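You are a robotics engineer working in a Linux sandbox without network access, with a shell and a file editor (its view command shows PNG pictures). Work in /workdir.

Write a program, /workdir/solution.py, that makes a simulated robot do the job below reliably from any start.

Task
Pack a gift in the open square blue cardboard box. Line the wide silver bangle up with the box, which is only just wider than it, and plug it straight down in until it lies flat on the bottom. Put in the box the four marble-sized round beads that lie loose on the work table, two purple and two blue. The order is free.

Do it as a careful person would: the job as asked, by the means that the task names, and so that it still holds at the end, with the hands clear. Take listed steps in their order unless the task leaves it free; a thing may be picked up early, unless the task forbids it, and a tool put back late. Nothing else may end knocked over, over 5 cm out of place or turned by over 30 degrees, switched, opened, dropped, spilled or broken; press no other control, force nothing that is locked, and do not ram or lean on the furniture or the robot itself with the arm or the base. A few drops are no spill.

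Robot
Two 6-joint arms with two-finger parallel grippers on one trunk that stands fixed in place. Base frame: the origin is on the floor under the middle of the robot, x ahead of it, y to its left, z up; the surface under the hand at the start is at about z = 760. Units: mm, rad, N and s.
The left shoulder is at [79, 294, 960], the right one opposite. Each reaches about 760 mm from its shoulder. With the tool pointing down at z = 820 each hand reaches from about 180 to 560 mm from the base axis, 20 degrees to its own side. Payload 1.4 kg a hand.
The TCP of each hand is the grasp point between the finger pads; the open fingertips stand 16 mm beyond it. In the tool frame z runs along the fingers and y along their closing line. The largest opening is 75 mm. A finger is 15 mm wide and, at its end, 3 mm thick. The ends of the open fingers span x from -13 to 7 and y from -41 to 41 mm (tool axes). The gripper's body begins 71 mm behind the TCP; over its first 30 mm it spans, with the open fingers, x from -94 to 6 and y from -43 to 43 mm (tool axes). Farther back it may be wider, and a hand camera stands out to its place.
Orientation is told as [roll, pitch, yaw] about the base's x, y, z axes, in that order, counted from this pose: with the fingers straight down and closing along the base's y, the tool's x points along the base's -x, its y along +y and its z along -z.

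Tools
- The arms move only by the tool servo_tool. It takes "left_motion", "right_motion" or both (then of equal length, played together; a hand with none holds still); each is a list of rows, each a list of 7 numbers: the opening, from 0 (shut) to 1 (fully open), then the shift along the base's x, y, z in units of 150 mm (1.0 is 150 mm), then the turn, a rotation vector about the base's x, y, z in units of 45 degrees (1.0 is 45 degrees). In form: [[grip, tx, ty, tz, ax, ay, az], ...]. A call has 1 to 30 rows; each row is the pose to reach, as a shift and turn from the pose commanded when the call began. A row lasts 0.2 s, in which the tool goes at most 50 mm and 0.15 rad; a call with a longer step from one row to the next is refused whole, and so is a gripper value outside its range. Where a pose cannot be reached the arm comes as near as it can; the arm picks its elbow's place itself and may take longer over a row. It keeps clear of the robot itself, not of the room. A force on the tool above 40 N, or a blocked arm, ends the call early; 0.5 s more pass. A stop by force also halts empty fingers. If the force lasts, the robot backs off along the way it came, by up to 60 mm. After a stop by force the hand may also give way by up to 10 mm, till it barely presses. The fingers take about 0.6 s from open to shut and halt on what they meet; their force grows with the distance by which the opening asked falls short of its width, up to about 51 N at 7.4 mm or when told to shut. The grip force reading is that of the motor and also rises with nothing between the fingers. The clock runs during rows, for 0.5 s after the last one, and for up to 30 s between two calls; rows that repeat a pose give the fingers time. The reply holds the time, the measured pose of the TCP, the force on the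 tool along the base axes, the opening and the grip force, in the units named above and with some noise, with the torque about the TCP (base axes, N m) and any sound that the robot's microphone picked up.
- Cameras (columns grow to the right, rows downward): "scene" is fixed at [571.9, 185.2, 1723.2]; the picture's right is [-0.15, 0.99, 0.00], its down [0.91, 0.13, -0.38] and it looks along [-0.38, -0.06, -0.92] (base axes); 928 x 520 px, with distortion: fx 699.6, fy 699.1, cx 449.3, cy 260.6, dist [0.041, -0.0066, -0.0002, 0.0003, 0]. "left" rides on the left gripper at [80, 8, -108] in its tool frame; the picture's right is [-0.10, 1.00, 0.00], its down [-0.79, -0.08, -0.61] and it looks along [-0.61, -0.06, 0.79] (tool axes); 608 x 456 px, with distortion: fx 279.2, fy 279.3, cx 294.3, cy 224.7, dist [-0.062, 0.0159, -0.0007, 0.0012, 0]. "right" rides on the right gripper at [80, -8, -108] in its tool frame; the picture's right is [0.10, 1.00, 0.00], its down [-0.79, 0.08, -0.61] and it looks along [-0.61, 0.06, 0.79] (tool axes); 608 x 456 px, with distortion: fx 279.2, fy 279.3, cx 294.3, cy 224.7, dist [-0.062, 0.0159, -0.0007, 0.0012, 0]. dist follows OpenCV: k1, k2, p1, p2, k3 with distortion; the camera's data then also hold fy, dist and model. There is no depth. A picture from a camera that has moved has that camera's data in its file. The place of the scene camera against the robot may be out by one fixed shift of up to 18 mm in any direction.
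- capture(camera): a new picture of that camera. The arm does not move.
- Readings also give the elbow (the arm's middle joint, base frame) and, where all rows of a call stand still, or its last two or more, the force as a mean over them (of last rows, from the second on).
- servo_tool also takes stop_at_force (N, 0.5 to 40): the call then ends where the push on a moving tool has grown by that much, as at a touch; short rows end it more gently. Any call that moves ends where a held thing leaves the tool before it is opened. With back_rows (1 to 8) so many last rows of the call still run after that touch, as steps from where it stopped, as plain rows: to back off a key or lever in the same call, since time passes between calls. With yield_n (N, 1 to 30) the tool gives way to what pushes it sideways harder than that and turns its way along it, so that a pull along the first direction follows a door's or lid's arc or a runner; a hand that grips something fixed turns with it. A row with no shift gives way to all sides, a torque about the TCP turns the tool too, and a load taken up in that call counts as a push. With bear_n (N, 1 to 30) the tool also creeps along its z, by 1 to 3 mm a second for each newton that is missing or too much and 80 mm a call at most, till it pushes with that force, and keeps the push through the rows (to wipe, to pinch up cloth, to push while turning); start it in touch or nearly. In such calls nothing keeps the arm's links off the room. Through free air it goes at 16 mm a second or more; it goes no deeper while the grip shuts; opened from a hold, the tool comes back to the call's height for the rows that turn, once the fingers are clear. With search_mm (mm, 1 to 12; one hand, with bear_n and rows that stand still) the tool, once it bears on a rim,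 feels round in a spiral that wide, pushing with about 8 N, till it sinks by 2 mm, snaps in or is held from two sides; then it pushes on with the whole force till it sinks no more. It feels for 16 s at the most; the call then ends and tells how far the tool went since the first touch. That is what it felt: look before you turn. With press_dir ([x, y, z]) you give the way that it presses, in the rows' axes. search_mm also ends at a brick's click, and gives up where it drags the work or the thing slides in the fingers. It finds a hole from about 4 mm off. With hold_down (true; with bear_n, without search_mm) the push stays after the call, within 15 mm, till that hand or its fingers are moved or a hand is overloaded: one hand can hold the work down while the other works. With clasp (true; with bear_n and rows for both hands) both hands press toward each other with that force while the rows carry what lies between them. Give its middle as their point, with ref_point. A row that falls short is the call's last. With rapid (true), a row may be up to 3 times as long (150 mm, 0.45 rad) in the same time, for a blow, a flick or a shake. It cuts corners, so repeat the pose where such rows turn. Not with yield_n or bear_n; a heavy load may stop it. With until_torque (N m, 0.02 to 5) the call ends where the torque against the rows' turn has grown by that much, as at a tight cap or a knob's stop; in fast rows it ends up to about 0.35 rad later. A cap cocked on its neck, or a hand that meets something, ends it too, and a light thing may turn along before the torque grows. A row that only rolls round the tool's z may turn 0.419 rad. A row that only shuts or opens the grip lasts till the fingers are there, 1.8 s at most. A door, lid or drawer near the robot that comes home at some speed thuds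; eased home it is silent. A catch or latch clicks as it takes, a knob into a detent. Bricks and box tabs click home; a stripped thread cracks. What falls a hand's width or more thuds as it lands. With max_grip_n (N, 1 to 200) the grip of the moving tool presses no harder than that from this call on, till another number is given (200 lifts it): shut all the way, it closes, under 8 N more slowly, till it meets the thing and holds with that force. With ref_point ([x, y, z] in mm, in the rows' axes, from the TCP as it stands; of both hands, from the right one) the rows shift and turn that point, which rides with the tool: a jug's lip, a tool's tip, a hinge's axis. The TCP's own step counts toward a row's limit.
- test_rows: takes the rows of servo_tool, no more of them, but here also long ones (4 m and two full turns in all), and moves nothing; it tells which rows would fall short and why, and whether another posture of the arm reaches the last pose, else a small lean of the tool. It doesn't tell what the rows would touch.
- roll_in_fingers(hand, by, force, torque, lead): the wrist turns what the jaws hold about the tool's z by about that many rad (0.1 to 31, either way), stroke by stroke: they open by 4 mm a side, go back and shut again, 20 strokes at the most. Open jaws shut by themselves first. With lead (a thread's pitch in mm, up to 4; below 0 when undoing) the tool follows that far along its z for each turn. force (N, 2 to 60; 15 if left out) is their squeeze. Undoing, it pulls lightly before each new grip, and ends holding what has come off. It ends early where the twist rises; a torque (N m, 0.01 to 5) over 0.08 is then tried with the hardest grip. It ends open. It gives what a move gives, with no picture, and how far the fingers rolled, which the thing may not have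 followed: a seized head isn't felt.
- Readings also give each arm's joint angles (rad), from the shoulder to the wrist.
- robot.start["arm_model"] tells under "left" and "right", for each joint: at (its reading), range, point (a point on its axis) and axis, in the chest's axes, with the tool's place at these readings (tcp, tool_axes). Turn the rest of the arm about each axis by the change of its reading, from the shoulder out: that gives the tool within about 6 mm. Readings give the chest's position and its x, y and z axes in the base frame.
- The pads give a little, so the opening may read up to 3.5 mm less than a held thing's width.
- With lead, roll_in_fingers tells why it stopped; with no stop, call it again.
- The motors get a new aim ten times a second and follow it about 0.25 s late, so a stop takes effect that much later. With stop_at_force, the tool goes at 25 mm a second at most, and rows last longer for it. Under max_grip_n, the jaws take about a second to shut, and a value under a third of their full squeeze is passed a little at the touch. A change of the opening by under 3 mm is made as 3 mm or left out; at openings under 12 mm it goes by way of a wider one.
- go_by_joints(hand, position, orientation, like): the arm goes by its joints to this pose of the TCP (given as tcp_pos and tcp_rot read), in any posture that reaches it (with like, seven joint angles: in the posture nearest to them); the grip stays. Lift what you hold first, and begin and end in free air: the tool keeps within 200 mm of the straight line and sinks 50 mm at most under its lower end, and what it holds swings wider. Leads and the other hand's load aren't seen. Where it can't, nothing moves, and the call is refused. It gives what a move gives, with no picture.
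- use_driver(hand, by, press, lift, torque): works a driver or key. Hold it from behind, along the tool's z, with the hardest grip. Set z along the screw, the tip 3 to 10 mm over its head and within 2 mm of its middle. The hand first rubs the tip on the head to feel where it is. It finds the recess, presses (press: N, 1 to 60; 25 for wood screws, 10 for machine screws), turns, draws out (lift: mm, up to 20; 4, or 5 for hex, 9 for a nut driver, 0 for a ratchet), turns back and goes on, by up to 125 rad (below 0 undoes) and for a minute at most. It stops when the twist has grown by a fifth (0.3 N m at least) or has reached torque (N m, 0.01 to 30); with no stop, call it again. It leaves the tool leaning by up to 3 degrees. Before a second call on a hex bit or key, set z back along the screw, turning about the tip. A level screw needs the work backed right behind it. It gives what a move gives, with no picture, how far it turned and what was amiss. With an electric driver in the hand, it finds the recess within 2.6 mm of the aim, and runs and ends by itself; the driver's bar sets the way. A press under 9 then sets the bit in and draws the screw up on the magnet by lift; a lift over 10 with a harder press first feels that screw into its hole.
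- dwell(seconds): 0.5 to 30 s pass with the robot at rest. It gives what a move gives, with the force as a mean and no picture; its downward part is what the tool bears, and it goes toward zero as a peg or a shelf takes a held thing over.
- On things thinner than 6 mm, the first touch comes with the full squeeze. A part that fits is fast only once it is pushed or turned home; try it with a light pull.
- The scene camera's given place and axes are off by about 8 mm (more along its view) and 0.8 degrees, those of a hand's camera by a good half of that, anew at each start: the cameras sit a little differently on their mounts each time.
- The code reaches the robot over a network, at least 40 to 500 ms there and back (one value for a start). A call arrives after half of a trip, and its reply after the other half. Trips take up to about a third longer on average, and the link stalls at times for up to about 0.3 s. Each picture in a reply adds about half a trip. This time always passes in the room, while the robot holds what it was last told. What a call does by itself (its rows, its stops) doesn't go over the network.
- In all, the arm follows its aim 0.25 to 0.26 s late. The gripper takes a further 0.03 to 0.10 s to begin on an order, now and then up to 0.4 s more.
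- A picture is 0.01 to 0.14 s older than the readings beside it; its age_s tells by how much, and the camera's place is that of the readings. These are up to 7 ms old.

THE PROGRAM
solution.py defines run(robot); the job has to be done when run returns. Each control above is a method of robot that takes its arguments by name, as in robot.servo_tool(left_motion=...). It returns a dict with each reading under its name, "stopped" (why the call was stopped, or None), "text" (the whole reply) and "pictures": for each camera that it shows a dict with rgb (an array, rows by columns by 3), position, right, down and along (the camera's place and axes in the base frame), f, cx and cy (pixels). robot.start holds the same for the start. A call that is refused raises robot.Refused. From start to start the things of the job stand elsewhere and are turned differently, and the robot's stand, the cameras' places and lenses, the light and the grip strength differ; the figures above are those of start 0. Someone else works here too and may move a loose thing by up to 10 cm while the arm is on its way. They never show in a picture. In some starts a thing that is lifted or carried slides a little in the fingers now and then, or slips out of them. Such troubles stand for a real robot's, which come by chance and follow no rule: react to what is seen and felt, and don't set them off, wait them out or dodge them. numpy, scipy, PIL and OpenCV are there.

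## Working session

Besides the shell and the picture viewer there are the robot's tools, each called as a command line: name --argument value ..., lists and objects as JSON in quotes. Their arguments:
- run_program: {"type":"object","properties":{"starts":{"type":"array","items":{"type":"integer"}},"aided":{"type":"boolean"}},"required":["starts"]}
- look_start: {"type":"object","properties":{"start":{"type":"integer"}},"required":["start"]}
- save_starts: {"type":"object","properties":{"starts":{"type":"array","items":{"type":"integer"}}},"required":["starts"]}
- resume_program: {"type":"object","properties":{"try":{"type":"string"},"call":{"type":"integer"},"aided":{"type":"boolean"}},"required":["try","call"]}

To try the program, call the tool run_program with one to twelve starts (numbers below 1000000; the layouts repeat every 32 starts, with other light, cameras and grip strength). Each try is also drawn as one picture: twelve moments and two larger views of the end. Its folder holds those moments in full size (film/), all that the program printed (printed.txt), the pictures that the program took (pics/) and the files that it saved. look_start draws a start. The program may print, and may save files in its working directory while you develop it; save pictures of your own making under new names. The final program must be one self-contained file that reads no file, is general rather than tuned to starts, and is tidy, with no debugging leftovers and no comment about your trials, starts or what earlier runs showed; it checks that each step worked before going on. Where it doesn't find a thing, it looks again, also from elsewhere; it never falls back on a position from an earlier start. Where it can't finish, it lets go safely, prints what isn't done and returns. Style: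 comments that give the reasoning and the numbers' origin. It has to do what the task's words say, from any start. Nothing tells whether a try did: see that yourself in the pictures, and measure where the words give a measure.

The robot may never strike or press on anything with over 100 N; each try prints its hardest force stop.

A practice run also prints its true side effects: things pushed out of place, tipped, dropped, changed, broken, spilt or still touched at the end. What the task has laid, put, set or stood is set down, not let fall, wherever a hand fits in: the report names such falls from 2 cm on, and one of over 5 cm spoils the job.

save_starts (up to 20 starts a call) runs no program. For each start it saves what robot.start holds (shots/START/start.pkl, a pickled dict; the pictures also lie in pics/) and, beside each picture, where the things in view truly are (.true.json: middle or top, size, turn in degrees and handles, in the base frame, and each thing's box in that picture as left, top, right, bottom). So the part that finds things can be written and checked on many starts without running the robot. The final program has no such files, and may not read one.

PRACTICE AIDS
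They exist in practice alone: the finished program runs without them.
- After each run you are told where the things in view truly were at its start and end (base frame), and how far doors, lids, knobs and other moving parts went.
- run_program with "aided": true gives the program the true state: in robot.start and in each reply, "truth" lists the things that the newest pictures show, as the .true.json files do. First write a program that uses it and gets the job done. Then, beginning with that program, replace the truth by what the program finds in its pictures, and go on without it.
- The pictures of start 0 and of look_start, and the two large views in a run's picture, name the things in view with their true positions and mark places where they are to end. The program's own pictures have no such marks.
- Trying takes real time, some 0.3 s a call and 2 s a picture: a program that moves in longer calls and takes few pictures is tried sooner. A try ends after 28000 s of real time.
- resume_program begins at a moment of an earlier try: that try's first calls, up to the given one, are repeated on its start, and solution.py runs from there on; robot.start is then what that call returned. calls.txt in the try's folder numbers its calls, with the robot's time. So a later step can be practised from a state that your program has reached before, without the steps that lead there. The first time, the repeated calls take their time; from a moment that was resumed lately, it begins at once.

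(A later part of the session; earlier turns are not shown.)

```bash
cd /workdir/dev && cat mk.sh && wc -l p*.py && cat p1_head.py p4_job.py
```

```text
#!/bin/bash
cd /workdir/dev
if [ "$1" = final ]; then cat p1_head.py p2_vision.py p3_arm.py p4_job.py > ../solution.py; else cat p1_head.py p2_vision.py p3_arm.py p4_job.py $1 trace.py > ../solution.py; fi
python3 -m py_compile ../solution.py && wc -l ../solution.py; python3 -m pyflakes ../solution.py 2>/dev/null | head
    68 p1_head.py
   455 p2_v5.py
   487 p2_v6.py
   508 p2_vision.py
   277 p3_arm.py
   242 p3_old.py
   267 p3_v4.py
   273 p3_v5.py
   690 p4_job.py
   520 p4_old.py
   622 p4_v4.py
   641 p4_v5.py
   643 p4_v6.py
    23 perch.py
  5716 total
"""Pack the gift box: plug the bangle in, then set the four beads down inside it.

The arms' readings are off by millimetres and degrees, so they only bring a hand near a thing.
The last stretch is steered by that hand's own camera, which sees the thing and the fingertips
together.  Units are mm, rad and N; "base" and "tool" are the frames of the robot's description.
"""
from collections import namedtuple

import cv2
import numpy as np
from scipy.ndimage import gaussian_filter1d, map_coordinates
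from scipy.optimize import least_squares
from scipy.spatial.transform import Rotation

# The things' sizes.
TABLE_Z = 760.0
BOX_HALF, BOX_HEIGHT, BOX_FLOOR = 39.7, 26.0, 4.0
BANGLE_OUTER, BANGLE_INNER, BANGLE_HEIGHT = 35.5, 32.5, 18.0
BANGLE_RIM = 33.0            # radius of the glinting line along its top
BEAD_RADIUS = 8.0
BEAD_COUNT = 4

# The gripper, in tool axes.  A finger is a right triangle: its edge on the camera's side runs
# straight along z, and the corner at the end of that edge is what the camera sees as the tip.
OPENING = 75.0
TIP_X, TIP_Z, TIP_WIDTH, TIP_THICKNESS = 7.0, 16.0, 11.6, 3.0
FINGER_FLARE = 0.87          # how much wider a finger gets for each mm from its tip
TOOL_DOWN = np.diag([-1.0, 1.0, -1.0])

# Where loose things are looked for: all that the arms reach over the table.
WORK_X, WORK_Y = (200.0, 680.0), (-600.0, 600.0)

UP = np.array([0.0, 0.0, 1.0])
DEG = np.pi / 180


def turn(vector):
    """Rotation matrix of a rotation vector."""
    return cv2.Rodrigues(np.asarray(vector, float))[0]


def turn_vector(matrix):
    return Rotation.from_matrix(matrix).as_rotvec()


def nearest_rotation(matrix):
    """Axes are reported with few decimals; this makes them orthonormal again."""
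    u, _, v = np.linalg.svd(np.asarray(matrix, float))
    return u @ v


def unit(vector):
    return vector / np.linalg.norm(vector, axis=-1, keepdims=True)


def gap(a, b):
    """Distance between two points as seen from above."""
    return float(np.hypot(a[0] - b[0], a[1] - b[1]))


def wrap(angle):
    return (angle + np.pi) % (2 * np.pi) - np.pi


def in_work_area(point):
    return WORK_X[0] < point[0] < WORK_X[1] and WORK_Y[0] < point[1] < WORK_Y[1]




# --------------------------------------------------------------------------------------- job

HOVER = 55.0                 # over a thing for the first look: safe even if the readings are 20 mm off
CARRY = 45.0                 # a carried thing's underside: over the box's walls, but too low for a hard fall
PARK = np.array([240.0, 515.0, 950.0])       # the left hand's; out of the scene camera's way
MOVED_AT_MOST = 140.0        # someone may move a thing by 100 mm, and the cameras may disagree by 40
# A lean of 10 to 15 degrees puts the fingertips right under the soft wrist joint, and suits the
# fingers' shape and the camera; more of it lengthens the reach.
TILTS = np.array([10, 15, 5, 20, 0, 25, 30, 35]) * DEG
SWERVES = np.array([0, 25, -25, 50, -50, 75, -75, 100, -100]) * DEG
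BEAD_OPENING, INSIDE_OPENING = 34.0, 26.0
GRIP_DEPTH = 12.0            # how far the tips reach into the bangle
DIP = 14 * DEG               # lowers the bangle's leading edge by 6 mm where it meets a corner's walls
PLUG_FORCE = 32.0            # push fits take up to 25 N, and friction adds some to the reading

# What a hand holds: its kind, a bead's middle or that of the bangle's top, the bangle's axis (both
# in tool axes), and the opening that it was gripped at.
Load = namedtuple("Load", "kind point axis width")


def tilt_of(axes):
    return np.arccos(np.clip(-axes[2, 2], -1, 1))


def level(vector):
    return unit(vector * [1, 1, 0])


def righted(axes, axis):
    """Tool axes, turned so that `axis`, which leans by up to 30 degrees, comes upright."""
    return turn(np.cross(axis, UP)) @ axes


def pinch_point(axes, x, depth):
    """The point between the fingers, at `x` in tool axes, that is `depth` over their tips."""
    return np.array([x, 0.0, TIP_Z + (depth + (TIP_X - x) * axes[2, 0]) / axes[2, 2]])


def bead_pinch(axes):
    """Where a bead's middle is to be when the tips rest on the table."""
    return pinch_point(axes, 0.0, BEAD_RADIUS)


def bangle_pinch(axes):
    """Where the middle of the bangle's top is to be, so that both edges of each finger's back
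    meet its wall.  That follows from the fingers' shape: x = -2.5 upright, +0.5 at 25 degrees."""
    return pinch_point(axes, -2.5 + 3.0 * tilt_of(axes) / (25 * DEG), GRIP_DEPTH)


def finger_points(width):
    """Points on the edges of the fingers' last 40 mm, in tool axes."""
    return np.vstack([finger_section(width, side, z) for side in (-1, 1) for z in range(16, -25, -4)])


def stances(arm, place, tilts=TILTS, swerves=SWERVES):
    """Tool axes, best first, with which an arm can work at a place on the table and over it."""
    for swerve in swerves:
        for tilt in tilts:
            axes = hand_axes(arm.bearing(place) + swerve, tilt)
            if all(arm.can_reach(np.r_[place[:2], TABLE_Z + height], axes) for height in (75, 10)):
                yield axes


class Job:
    """Keeps a rough map of the things and does one step at a time, each from a fresh look."""

    def __init__(self, robot):
        self.robot = robot
        self.arms = [Arm(robot, "left"), Arm(robot, "right")]
        self.arm = None                      # the arm at work; the map is as that arm sees things
        self.load = None
        self.origin = None                   # where to put it back, and with which tool axes
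        self.box, self.bangle, self.beads = None, None, []
        self.scene = None                    # the last survey's picture, until something goes wrong
        self.shoved = np.zeros(3)            # the sum of the ways that the box was shoved
        self.seated = False
        self.packed = []                     # the beads last seen in the box, from its middle

    # ---- finding things

    def survey(self):
        self.park()
        self.scene = View(self.robot.capture(camera="scene")["pictures"]["scene"])
        if not self.notes_box(self.scene, DEG, 10.0):
            self.sweep(self.notes_box, "the box")
        if not self.seated:
            self.notes_bangle(self.scene, 0.45, np.inf)
        self.notes_beads(self.scene)

    def in_box(self, place, margin=0.0):
        return np.abs((place - self.box.place) @ self.box.axes)[:2].max() < BOX_HALF + margin

    def notes_box(self, view, tilt_spread=4 * DEG, height_spread=15.0):
        box = find_box(view, tilt_spread, height_spread, 0.5)
        if box is not None:
            self.box = box
            self.note_packed(view)
        return box is not None

    def note_packed(self, view):
        self.packed = [bead - self.box.place for bead in find_packed(view, self.box)]

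    def notes_bangle(self, view, least_score=0.38, within=350.0):
        ring = find_bangle(view, least_score, view.place, within)
        # One that lies flat is at least 25 mm off, even at a corner.
        self.bangle = ring.place if ring and not self.in_box(ring.place, 22.0) else None
        return self.bangle is not None

    def notes_beads(self, view):
        self.beads = [bead for bead in find_beads(view) if not self.in_box(bead)]
        return bool(self.beads)

    def sweep(self, notes, name):
        """Looks over the table with the hands' cameras until `notes(view)` finds its thing."""
        for arm, outward in zip(self.arms, (1, -1)):
            self.park(but=arm)
            self.rise(arm, HOVER + BEAD_RADIUS)
            for radius, bearing in ((400, 40), (400, 12), (400, -16), (400, -44), (260, -44), (260, 0), (260, 40)):
                axes = hand_axes(outward * bearing * DEG, 0.0)
                place = np.r_[arm.chain.pivots[0, :2] - radius * axes[:2, 0], TABLE_Z + 150]
                if arm.is_clear(place, axes):
                    arm.go(place, axes, within=12.0)
                    if notes(arm.look()):
                        return
        raise Missing(f"{name} can't be found")

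    def see_box(self, view, lifted_by=np.inf):
        """Measures the box in a picture of the working hand, and levels that arm by it, unless it
        is tipped or `lifted_by` so much.  Half of its outline has to do: the bangle hides the rest."""
        arm = self.arm
        spread = (1.5 if arm.levelled else 5.0) * DEG
        expected = np.r_[self.box.place[:2], arm.table_at_box]
        box = (arm.levelled and fit_box(view, expected, self.box.axes, spread, 6.0)) or find_box(view, spread, 15.0, 0.55)
        if box is None or np.arccos(box.axes[2, 2]) > 3 * spread or box.place[2] > expected[2] + lifted_by:
            return False
        self.box = arm.level_by(box)
        return True

    def look_at_box(self):
        """From 90 mm up with open fingers; from farther back if the box is out of reach."""
        arm = self.arm
        self.rise(arm, HOVER + BEAD_RADIUS)
        arm.set_opening(OPENING)
        back = level(arm.chain.pivots[0] - self.box.place)
        for distance, height in ((0, 90), (40, 90), (80, 110), (120, 130), (170, 130)):
            place = self.box.place + back * distance + UP * height
            poses = (hand_axes(arm.bearing(place), tilt) for tilt in TILTS[:6])
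            axes = next((axes for axes in poses if arm.can_reach(place, axes)), None)
            if axes is not None:
                arm.go(place, axes)
                if self.see_box(arm.look()):
                    view = arm.view()
                    self.note_packed(view)
                    return view
        raise Setback(f"the {arm.side} hand doesn't see the box")

    def look_into_box(self):
        """With the arm at work, or else the nearer one."""
        if self.arm is None:
            return self.take_over(min(self.arms, key=lambda arm: gap(arm.chain.pivots[0], self.box.place)))
        return self.look_at_box()

    # ---- moving about

    def rise(self, arm, height):
        if arm.place[2] < arm.table + height - 5:
            arm.go(np.r_[arm.place[:2], arm.table + height], arm.axes, 80.0, 6.0)

    def park(self, but=None):
        self.arm = None
        for arm, outward in zip(self.arms, (1, -1)):
            place = PARK * [1, outward, 1]
            if arm is not but and gap(arm.place, place) > 30:
                self.rise(arm, HOVER + BEAD_RADIUS)
                arm.go(place, hand_axes(outward * 50 * DEG, 0.0), within=12.0)

    def take_over(self, arm):
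        """Brings an arm to work, and shifts the map by how differently it sees the box."""
        self.park(but=arm)
        self.arm, before = arm, self.box.place
        if not arm.levelled:
            self.look_at_box()
        view = self.look_at_box()
        if gap(before, self.box.place) < 45:
            for place in self.beads + ([] if self.bangle is None else [self.bangle]):
                place += self.box.place - before
        return view

    def room(self, points, but=None):
        """The least distance from these points to the box and the loose beads, but for one."""
        half = np.array([BOX_HALF, BOX_HALF, BOX_HEIGHT / 2])
        outside = np.abs((points - self.box.place) @ self.box.axes - UP * half[2]) - half
        distances = [np.linalg.norm(np.maximum(outside, 0), axis=1) + np.minimum(outside.max(1), 0)]
        distances += [np.linalg.norm(points - bead, axis=1) - BEAD_RADIUS for bead in self.beads if bead is not but]
        return np.min(distances)

    def stance_at(self, arm, place, tilts=TILTS):
        """The best way to get fingers and camera to a loose thing, or None."""
        best, most = None, -np.inf
        for axes in stances(arm, place, tilts):
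            camera = arm.mount[0]
            points = np.vstack([finger_points(BEAD_OPENING), np.linspace(camera, bead_pinch(axes), 20)[:-2],
                                camera + 25 * np.vstack([np.eye(3), -np.eye(3)])])
            room = min(self.room((points - bead_pinch(axes)) @ axes.T + place, place), 6.0)
            if room > most and arm.is_clear(place, axes):
                best, most = axes, room
                if room == 6.0:
                    break
        return best

    def stances_in_box(self, arm):
        """Leans of over 25 degrees show too little of the box's inside: they are the last resort."""
        upright = any(next(stances(each, self.box.place, TILTS[:6], SWERVES[:1]), None) is not None for each in self.arms)
        return list(stances(arm, self.box.place, TILTS[:6] if upright else TILTS, SWERVES[:1]))

    def plan(self, arms, places, same_tilt):
        """Chooses an arm and a thing.  Returns them, the stance there, and the stance at the box,
        which is None if that arm can only hand the thing on to the other."""
        def effort(option):
            # Up to 500 mm either arm works with ease, and a change of arms isn't worth its time.
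            reach = max(gap(option[0].chain.pivots[0], place) for place in (option[1], self.box.place))
            return max(reach, 500.0), option[0] is not self.arm, reach

        options = sorted(((arm, place) for arm in arms for place in places), key=effort)
        for arm, place in options:
            for at_box in self.stances_in_box(arm)[:None if same_tilt else 1]:
                axes = self.stance_at(arm, place, [tilt_of(at_box)] if same_tilt else TILTS)
                if axes is not None:
                    return arm, place, axes, at_box
        for arm, place in sorted(options, key=lambda option: gap(option[0].chain.pivots[0], option[1])):
            axes = self.stance_at(arm, place)
            if axes is not None:
                return arm, place, axes, None
        raise Setback("neither arm reaches what is left")

    def choose(self, places, same_tilt):
        """Brings the best arm to work, and plans again with what that arm has seen."""
        arm = self.plan(self.arms, places, same_tilt)[0]
        if arm is not self.arm:
            self.take_over(arm)
        return self.plan([arm], places, same_tilt)[1:]

    def free_spot(self, axes):
        """A bare place on the table that both arms reach with ease, and tool axes for the working
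        arm to put its load there, which it holds level with `axes`."""
        def merit(spot):
            disc = np.vstack([circle(spot, UP, radius, 24) for radius in (0, 20, 40, 55)])
            bare = is_plain(self.scene.sample(self.scene.pixel(disc), self.scene.tint)).mean()
< truncated lines 339-466 >
...f.shoved):
            dipped = turn(np.cross(UP, way) * DIP) @ axes
            if self.arm.can_reach(self.over(self.box.place, BOX_HEIGHT + 10, dipped), dipped):
                return way, dipped
        raise Setback("the arm can't dip the bangle into the box")

    def dip(self, way, axes):
        """Lowers the bangle's leading edge into the box, 4 mm short of the corner's walls.  Its
        middle stays 2 mm over the mouth, so it doesn't stick yet."""
        aim, height = -4.0 * way, 20
        for _ in range(8):
            self.carry(self.box.place + aim, BOX_HEIGHT + height, axes, *((100.0, 5.0) if height == 20 else (40.0, np.inf)))
            if not self.see_box(self.look_past_bangle(), lifted_by=8.0):
                raise Setback("the box isn't seen on the table under the bangle")
            offset = self.from_mouth()
            miss = gap(offset, aim)
            if miss < 3.5 and -1 < offset[2] < 3.5:
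                return
            height = 20 if miss > 10 else 12 if miss > 3 or offset[2] > 16 else 2
        raise Setback("the bangle can't be lined up with the box")

    def shove(self, way, axes):
        """Leans the dipped edge against both walls of the corner, so that the light box slides a
        few mm into line.  Returns False if the edge rode over the walls instead."""
        for _ in range(2):
            before = self.box.place
            self.arm.move(self.over(before + 8.0 * way, BOX_HEIGHT + 2, axes), axes, 20.0)
            self.check_hold()
            # The box may be tipped now, so it must not serve as a level.
            box = fit_box(self.look_past_bangle(), before + 4.0 * way, self.box.axes, 1.5 * DEG, 3.0, 8.0, 0.5)
            if box is None:
                break
            self.box = box
            offset = self.from_mouth()
            print(f"shove moved {(box.place - before) @ way:.1f} along {offset @ way:.1f} across {offset @ np.cross(UP, way):.1f} height {offset[2]:.1f}")
            if offset @ way > 4.5:
                return False
            if (box.place - before) @ way > 2 and abs(offset @ np.cross(UP, way)) < 2.5:
                break
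        return True

    def level_off(self, way, dipped, axes):
        """Levels the bangle in the box's mouth, where the fit holds it about 3 mm down.  The arm
        strays by 5 mm on such a turn, so all the while it bears down and leans into the corner."""
        start, swing = self.load_place(), turn_vector(axes @ dipped.T)
        end = np.r_[start[:2], self.box.place[2] + BOX_HEIGHT - 4] + 10.0 * way
        course = []
        for row in range(1, 23):
            leaning, levelled = min(row / 7, 1.0), np.clip((row - 7) / 13, 0.0, 1.0)
            now = turn(swing * levelled) @ dipped
            course.append((self.over(start + leaning * (end - start), 0.0, now), now, 8.0 * leaning))
        self.arm.steer(course)
        print("level", self.from_mouth().round(1), round(self.from_mouth() @ way, 1), self.arm.push); self.arm.look()

    def plug_bangle(self, axes):
        """The box is about 1 mm a side wider than the bangle, the arm hits a place to 2 or 3 mm,
        and a bangle that lands on the rim sticks there.  So it is lined up by touch, with one
        edge dipped into a corner, and only then levelled and pushed straight down."""
        for _ in range(3):
            way, dipped = self.corner(axes)
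            self.dip(way, dipped)
            self.shoved += way
            if self.shove(way, dipped):
                self.level_off(way, dipped, axes)
                self.push_home(axes)
                return
            self.carry(self.load_place(), 15.0, dipped, 40.0)
        raise Setback("the bangle doesn't find the box's mouth")

    def push_home(self, axes):
        self.check_hold()
        self.arm.press(self.from_mouth()[2] + BOX_HEIGHT - BOX_FLOOR, axes, PLUG_FORCE)
        self.let_go()

    def levelling(self):
        """Tool axes near the present ones that hold the bangle level."""
        return righted(self.arm.axes, self.arm.axes @ self.load.axis)

    def lift_off(self):
        """Lifts the bangle straight off the box.  If the light box comes along, the fit already
        holds, so the bangle is pushed home instead.  Returns whether it is still in the hand."""
        arm = self.arm
        self.carry(np.r_[self.load_place()[:2], arm.table_at_box], CARRY, arm.axes, 40.0)
        box = find_box(self.look_past_bangle(), 5 * DEG, 25.0, 0.5)
        print("lift_off", box and box.place[2] - arm.table_at_box)
        if box is None or box.place[2] > arm.table_at_box + 12:
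            self.push_home(self.levelling())
        return self.load is not None

    def is_sunk(self, ring, height, lean):
        """Whether the bangle is in the box, within these limits of lying flat on its bottom."""
        offset = ring.place - self.box.place - UP * (BOX_FLOOR + BANGLE_HEIGHT)
        print(f"seat {offset.round(1)} lean {np.arccos(ring.axis[2]) / DEG:.1f} seen {ring.seen:.2f}")
        return ring.seen > 0.6 and np.hypot(*offset[:2]) < 6 and offset[2] < height and ring.axis[2] > np.cos(lean)

    def grip_at_box(self, ring):
        """Grips a bangle that may lean, with the closing line along its level diameter, so that
        it sits in the fingers as a flat one does."""
        def misfit(axes):
            up = righted(axes, ring.axis)[2]
            return max(abs(up[1]) + 0.5 * abs(up[0] + np.sin(12 * DEG)), 0.08)

        def place(height):
            return ring.place + ring.axis * height - axes @ bangle_pinch(righted(axes, ring.axis))

        arm = self.arm
        axes = min(stances(arm, ring.place), key=misfit, default=None)
        if axes is None:
            raise Setback(f"the {arm.side} arm doesn't reach the bangle")
        for height in (40.0, 25.0):
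            arm.go(place(height), axes, 60.0)
            ring = find_bangle_at_box(arm.look(), self.box)
            if ring is None:
                raise Setback("the bangle isn't at the box")
        self.origin = self.free_spot(righted(axes, ring.axis))
        arm.set_opening(INSIDE_OPENING)
        arm.go(place(0.0), axes, 40.0, np.inf)
        point, axis = arm.axes.T @ (ring.place - arm.place) * [1, 0, 1], arm.axes.T @ ring.axis
        self.spread()
        self.load = Load("bangle", point, axis, arm.width)

    def right_bangle(self, ring):
        """A bangle that only stands too high is pushed home.  One that leans on the rim would jam
        under a push, so it is put back on the table for a new start."""
        self.grip_at_box(ring)
        if self.is_sunk(ring, 12.0, 8 * DEG):
            self.push_home(self.levelling())
        else:
            self.back_off()

    def bangle_step(self):
        """Does the next thing for the bangle.  Returns True once it lies on the box's bottom."""
        if self.bangle is None:
            view = self.look_into_box()
            ring = find_bangle_at_box(view, self.box)
            # A picture tells its height to about 1 mm and its lean to about 2 degrees.
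            self.seated = ring is not None and self.is_sunk(ring, 2.2, 3.5 * DEG)
            if ring is None:
                self.sweep(self.notes_bangle, "the bangle")
            elif not self.seated:
                self.right_bangle(ring)
            return self.seated
        _, axes, at_box = self.choose([self.bangle], same_tilt=True)
        if self.take_bangle(axes):
            if at_box is None:
                self.put_aside(axes)
            else:
                self.plug_bangle(at_box)
        return False

    # ---- the beads

    def see_bead(self, near, within):
        seen = [bead for bead in find_beads(self.arm.look(), least_seen=0.3) if gap(bead, near) < within and not self.in_box(bead)]
        if not seen:
            raise Setback("a bead isn't where it was seen")
        return min(seen, key=lambda bead: gap(bead, near))

    def take_bead(self, place, axes):
        """Takes it with the tips on the table.  Returns False if it has been moved meanwhile."""
        arm, pinch = self.arm, bead_pinch(axes)
        arm.set_opening(BEAD_OPENING, max_grip_n=200.0)
        arm.go(place + UP * HOVER - axes @ pinch, axes)
        bead = self.see_bead(place, MOVED_AT_MOST)
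        self.beads = [other for other in self.beads if other is not place and gap(other, bead) > 2 * BEAD_RADIUS]
        if gap(bead, place) > 30:
            self.beads.append(bead)
            return False
        arm.go(bead + UP * 24 - axes @ pinch, axes, 60.0)
        bead = self.see_bead(bead, 12.0)
        for _ in range(4):
            arm.move(bead + UP * 8 - axes @ pinch, axes, 60.0)
            arm.table = arm.touch_down(bead - axes @ pinch, axes)
            bead = self.see_bead(bead, 25.0)
            if gap(bead, arm.point(pinch)) < 3.0:
                break
        else:
            raise Setback("the fingers don't get round the bead")
        point = arm.axes.T @ (bead - arm.place) * [1, 0, 1]
        arm.set_opening(0.0, max_grip_n=20.0)
        # The pads give by up to 3.5 mm.
        if not 11 < arm.width < 19:
            arm.set_opening(BEAD_OPENING)
            raise Setback("the fingers missed the bead")
        self.load, self.origin = Load("bead", point, None, arm.width), (bead, axes)
        self.carry(bead, CARRY - BEAD_RADIUS, axes, 80.0, 6.0)
        return True

    def see_box_under_bead(self):
        view, bead = self.arm.look(), self.arm.point(self.load.point)
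        view.cover(circle(bead, unit(bead - view.place), BEAD_RADIUS, 16), 6)
        if not self.see_box(view):
            raise Setback("the box isn't to be seen under the bead")
        return view

    def best_spot(self, others, axes):
        """Where on the box's floor, from its middle, bead and fingers keep clear of the bangle and
        best clear of the other beads; of equal places the outermost, which leaves room for the next."""
        middle = self.box.place + UP * (BOX_FLOOR + BEAD_RADIUS)
        fingers = (finger_points(self.load.width + 4) - self.load.point) @ axes.T
        low = fingers[fingers[:, 2] < BANGLE_HEIGHT - BEAD_RADIUS + 2]

        def merit(offset):
            wall = BANGLE_INNER - np.linalg.norm((low + offset)[:, :2], axis=1).max()
            room = [min(gap(middle + offset, other) - 2 * BEAD_RADIUS,
                        np.linalg.norm(middle + offset + fingers - other, axis=1).min() - BEAD_RADIUS) for other in others]
            return min(room + [8.0]) + 0.1 * np.linalg.norm(offset) + 3 * min(wall - 3, 0)

        return max((np.array([x, y, 0.0]) for x in range(-16, 17, 2) for y in range(-16, 17, 2)), key=merit)

    def lower_bead(self, axes):
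        """Lowers the bead inside the bangle until it touches.  Returns how far over the floor that is."""
        for _ in range(3):
            aimed = self.box.place
            self.carry(aimed, CARRY, axes)
            view = self.see_box_under_bead()
            if gap(aimed, self.box.place) < 15:
                break
        hidden = [bead for bead in (self.box.place + each for each in self.packed) if not view.shows(view.pixel(bead))]
        spot = self.best_spot(find_packed(view, self.box) + hidden, axes)
        for _ in range(3):
            self.carry(self.box.place + spot, BOX_HEIGHT + 4, axes, 60.0)
            self.see_box_under_bead()
            if gap(self.from_mouth(), spot) < 4:
                break
        self.arm.touch_down(self.over(self.box.place + spot, BOX_FLOOR, axes), axes)
        self.check_hold()
        print(f"bead set at {self.from_mouth().round(1)} for {spot}")
        return self.from_mouth()[2] + BOX_HEIGHT - BOX_FLOOR

    def set_bead(self, axes):
        """Sets the bead down on the box's floor.  Where it or a finger lands on another bead, that
        one rolls aside, and the next try is planned from a new picture."""
        for _ in range(5):
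            if self.lower_bead(axes) < 6.0 and gap(self.load_place(), self.box.place) < BANGLE_INNER - BEAD_RADIUS:
                before = len(self.packed)
                self.let_go()
                self.look_at_box()
                print("packed", len(self.packed))
                if len(self.packed) <= before:
                    raise Setback("the hand's camera doesn't see one more bead in the box")
                return
            self.carry(np.r_[self.load_place()[:2], self.box.place[2]], CARRY, axes, 60.0, 8.0)
        raise Setback("the bead doesn't get down to the box's floor")

    def bead_step(self):
        """Does the next thing for the beads.  Returns True once all are seen in the box."""
        for look in (self.survey, self.look_into_box, lambda: self.sweep(self.notes_beads, "a bead")):
            if not self.beads and len(self.packed) < BEAD_COUNT:
                look()
        if len(self.packed) == BEAD_COUNT:
            return True
        place, axes, at_box = self.choose(self.beads, same_tilt=False)
        if self.take_bead(place, axes):
            if at_box is None:
                self.put_aside(axes)
            else:
                self.set_bead(at_box)
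        return False

    # ---- the whole

    def back_off(self):
        """Frees the hand: the load goes back on the table."""
        self.scene = None
        if self.load is None:
            return
        self.check_hold()
        if self.load.kind == "bangle" and self.in_box(self.load_place(), BANGLE_OUTER) and not self.lift_off():
            return
        self.carry(np.r_[self.load_place()[:2], self.arm.table], CARRY, self.arm.axes, 60.0)
        self.put_down(*self.origin)

    def work(self, step, most):
        """Repeats a step until it reports that its part is done, `most` times at most."""
        for _ in range(most):
            try:
                if self.load is not None:
                    self.back_off()
                if self.scene is None:
                    self.survey()
                if step():
                    return
            except Missing as missing:
                print(missing)
                return
            except Setback as setback:
                print(setback)
                self.scene = None

    def put_down_here(self):
        if self.load is not None:
            self.put_down(self.load_place(), self.arm.axes)

    def finish(self):
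        for last in (self.back_off, self.put_down_here, self.park):
            try:
                last()
            except Setback as setback:
                print(setback)
        if not self.seated:
            print("Not done: the bangle isn't seen on the bottom of the box.")
        if len(self.packed) < BEAD_COUNT:
            print(f"Not done: only {len(self.packed)} of the {BEAD_COUNT} beads are seen in the box.")


def run(robot):
    job = Job(robot)
    # The bangle goes first, as a bead might come to lie under its edge.  With no setback the
    # two parts take up to 5 and 15 steps.
    job.work(job.bangle_step, 12)
    job.work(job.bead_step, 30)
    job.finish()
```

```bash
cd /workdir/dev && sed -n 200,345p p4_job.py
```

```text
        """The best way to get fingers and camera to a loose thing, or None."""
        best, most = None, -np.inf
        for axes in stances(arm, place, tilts):
            camera = arm.mount[0]
            points = np.vstack([finger_points(BEAD_OPENING), np.linspace(camera, bead_pinch(axes), 20)[:-2],
                                camera + 25 * np.vstack([np.eye(3), -np.eye(3)])])
            room = min(self.room((points - bead_pinch(axes)) @ axes.T + place, place), 6.0)
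            if room > most and arm.is_clear(place, axes):
                best, most = axes, room
                if room == 6.0:
                    break
        return best

    def stances_in_box(self, arm):
        """Leans of over 25 degrees show too little of the box's inside: they are the last resort."""
        upright = any(next(stances(each, self.box.place, TILTS[:6], SWERVES[:1]), None) is not None for each in self.arms)
        return list(stances(arm, self.box.place, TILTS[:6] if upright else TILTS, SWERVES[:1]))

    def plan(self, arms, places, same_tilt):
        """Chooses an arm and a thing.  Returns them, the stance there, and the stance at the box,
        which is None if that arm can only hand the thing on to the other."""
        def effort(option):
            # Up to 500 mm either arm works with ease, and a change of arms isn't worth its time.
            reach = max(gap(option[0].chain.pivots[0], place) for place in (option[1], self.box.place))
            return max(reach, 500.0), option[0] is not self.arm, reach

        options = sorted(((arm, place) for arm in arms for place in places), key=effort)
        for arm, place in options:
            for at_box in self.stances_in_box(arm)[:None if same_tilt else 1]:
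                axes = self.stance_at(arm, place, [tilt_of(at_box)] if same_tilt else TILTS)
                if axes is not None:
                    return arm, place, axes, at_box
        for arm, place in sorted(options, key=lambda option: gap(option[0].chain.pivots[0], option[1])):
            axes = self.stance_at(arm, place)
            if axes is not None:
                return arm, place, axes, None
        raise Setback("neither arm reaches what is left")

    def choose(self, places, same_tilt):
        """Brings the best arm to work, and plans again with what that arm has seen."""
        arm = self.plan(self.arms, places, same_tilt)[0]
        if arm is not self.arm:
            self.take_over(arm)
        return self.plan([arm], places, same_tilt)[1:]

    def free_spot(self, axes):
        """A bare place on the table that both arms reach with ease, and tool axes for the working
        arm to put its load there, which it holds level with `axes`."""
        def merit(spot):
            disc = np.vstack([circle(spot, UP, radius, 24) for radius in (0, 20, 40, 55)])
            bare = is_plain(self.scene.sample(self.scene.pixel(disc), self.scene.tint)).mean()
            return min(self.room(disc), 25.0) + 100 * bare - 0.1 * max(gap(spot, arm.chain.pivots[0]) for arm in self.arms)

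        spots = [np.array([x, y, TABLE_Z]) for x in range(320, 461, 14) for y in range(-140, 141, 14)]
        for spot in sorted(spots, key=merit, reverse=True):
            for there in stances(self.arm, spot, [min(tilt_of(axes), 30 * DEG)], SWERVES[:1]):
                return spot, there
        raise Setback(f"the {self.arm.side} arm reaches no free place")

    # ---- holding things

    def check_hold(self):
        if abs(self.arm.width - self.load.width) > 7:
            kind, self.load = self.load.kind, None
            raise Setback(f"the {kind} has left the fingers")

    def underside(self, axes):
        """From the TCP to the middle of the load's underside.  The fingers taper, so they spread by
        1 mm for each 2 mm that the bangle slides down them."""
        if self.load.kind == "bead":
            return axes @ self.load.point - UP * BEAD_RADIUS
        slide = 2 * max(self.arm.width - self.load.width - 0.3, 0.0)
        return axes @ (self.load.point - self.load.axis * (BANGLE_HEIGHT + slide))

    def load_place(self):
        return self.arm.place + self.underside(self.arm.axes)

    def over(self, place, rise, axes):
        """Where the TCP has to be for the load's underside to be `rise` over a place."""
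        return place + UP * rise - self.underside(axes)

    def carry(self, place, rise, axes, speed=100.0, within=5.0):
        self.arm.go(self.over(place, rise, axes), axes, speed, within)
        self.check_hold()

    def let_go(self):
        """A bead is let go little by little and by 2 mm a side only: fingers that snap open
        overshoot, and would kick its neighbours and the light box."""
        arm, load, self.load = self.arm, self.load, None
        steps = [-2.5, -2.5, 1.0, 1.0, 4.5] if load.kind == "bead" else [-16.0]
        arm.set_opening(*(load.width + step for step in steps))
        self.rise(arm, HOVER + BEAD_RADIUS)

    def put_down(self, spot, axes):
        """Sets the load down on the bare table."""
        spot = np.r_[spot[:2], self.arm.table]
        self.carry(spot, CARRY, axes)
        self.carry(spot, 12.0, axes, 60.0)
        self.arm.touch_down(self.over(spot, 0.0, axes), axes)
        self.let_go()

    def put_aside(self, axes):
        """Puts the load where either arm can take it anew."""
        self.put_down(*self.free_spot(axes))
        self.scene = None

    # ---- the bangle

    def see_bangle(self, near, within, least_score):
        ring = find_bangle(self.arm.look(), least_score, near, within)
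        if ring is None:
            raise Setback("the bangle isn't where it was seen")
        return ring.place

    def bangle_on_table(self, near):
        """Once the table has been touched its height is known, so one picture places the bangle."""
        start = np.r_[near[:2], self.arm.table + BANGLE_HEIGHT]
        starts = [(start + step * level(self.arm.axes[:, 0]), UP) for step in (0, -4, 4)]
        ring = best_rim(self.arm.look(), starts, 0.7 * DEG, (6.0, 6.0, 0.3))
        if ring is None:
            raise Setback("the bangle isn't round the fingers")
        return ring.place

    def spread(self):
        """Grips the bangle from inside, which leaves the gripping faces 44 to 52 mm apart."""
        self.arm.set_opening(OPENING, max_grip_n=200.0)
        if not 40 < self.arm.width < 58:
            self.arm.set_opening(INSIDE_OPENING)
            raise Setback("the fingers didn't catch the bangle")

    def take_bangle(self, axes):
        """Takes it from inside: the box leaves no room for fingers outside it, and a grip on one
        wall alone would push it in askew.  Returns False if it has been moved meanwhile."""
        arm, pinch = self.arm, bangle_pinch(axes)
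        arm.set_opening(OPENING)
        arm.go(self.bangle + UP * HOVER - axes @ pinch, axes)
        before, self.bangle = self.bangle, self.see_bangle(self.bangle, MOVED_AT_MOST, 0.3)
        if gap(before, self.bangle) > 30:
            return False
        arm.table = self.bangle[2] - BANGLE_HEIGHT
        arm.go(self.bangle + UP * 25 - axes @ pinch, axes, 60.0)
        top = self.see_bangle(self.bangle, 25.0, 0.25)
        arm.set_opening(INSIDE_OPENING)
        arm.move(top - axes @ pinch, axes, 60.0)
        arm.table = arm.touch_down(top - UP * (BANGLE_HEIGHT - GRIP_DEPTH) - axes @ pinch, axes)
        top = self.bangle_on_table(top)
```

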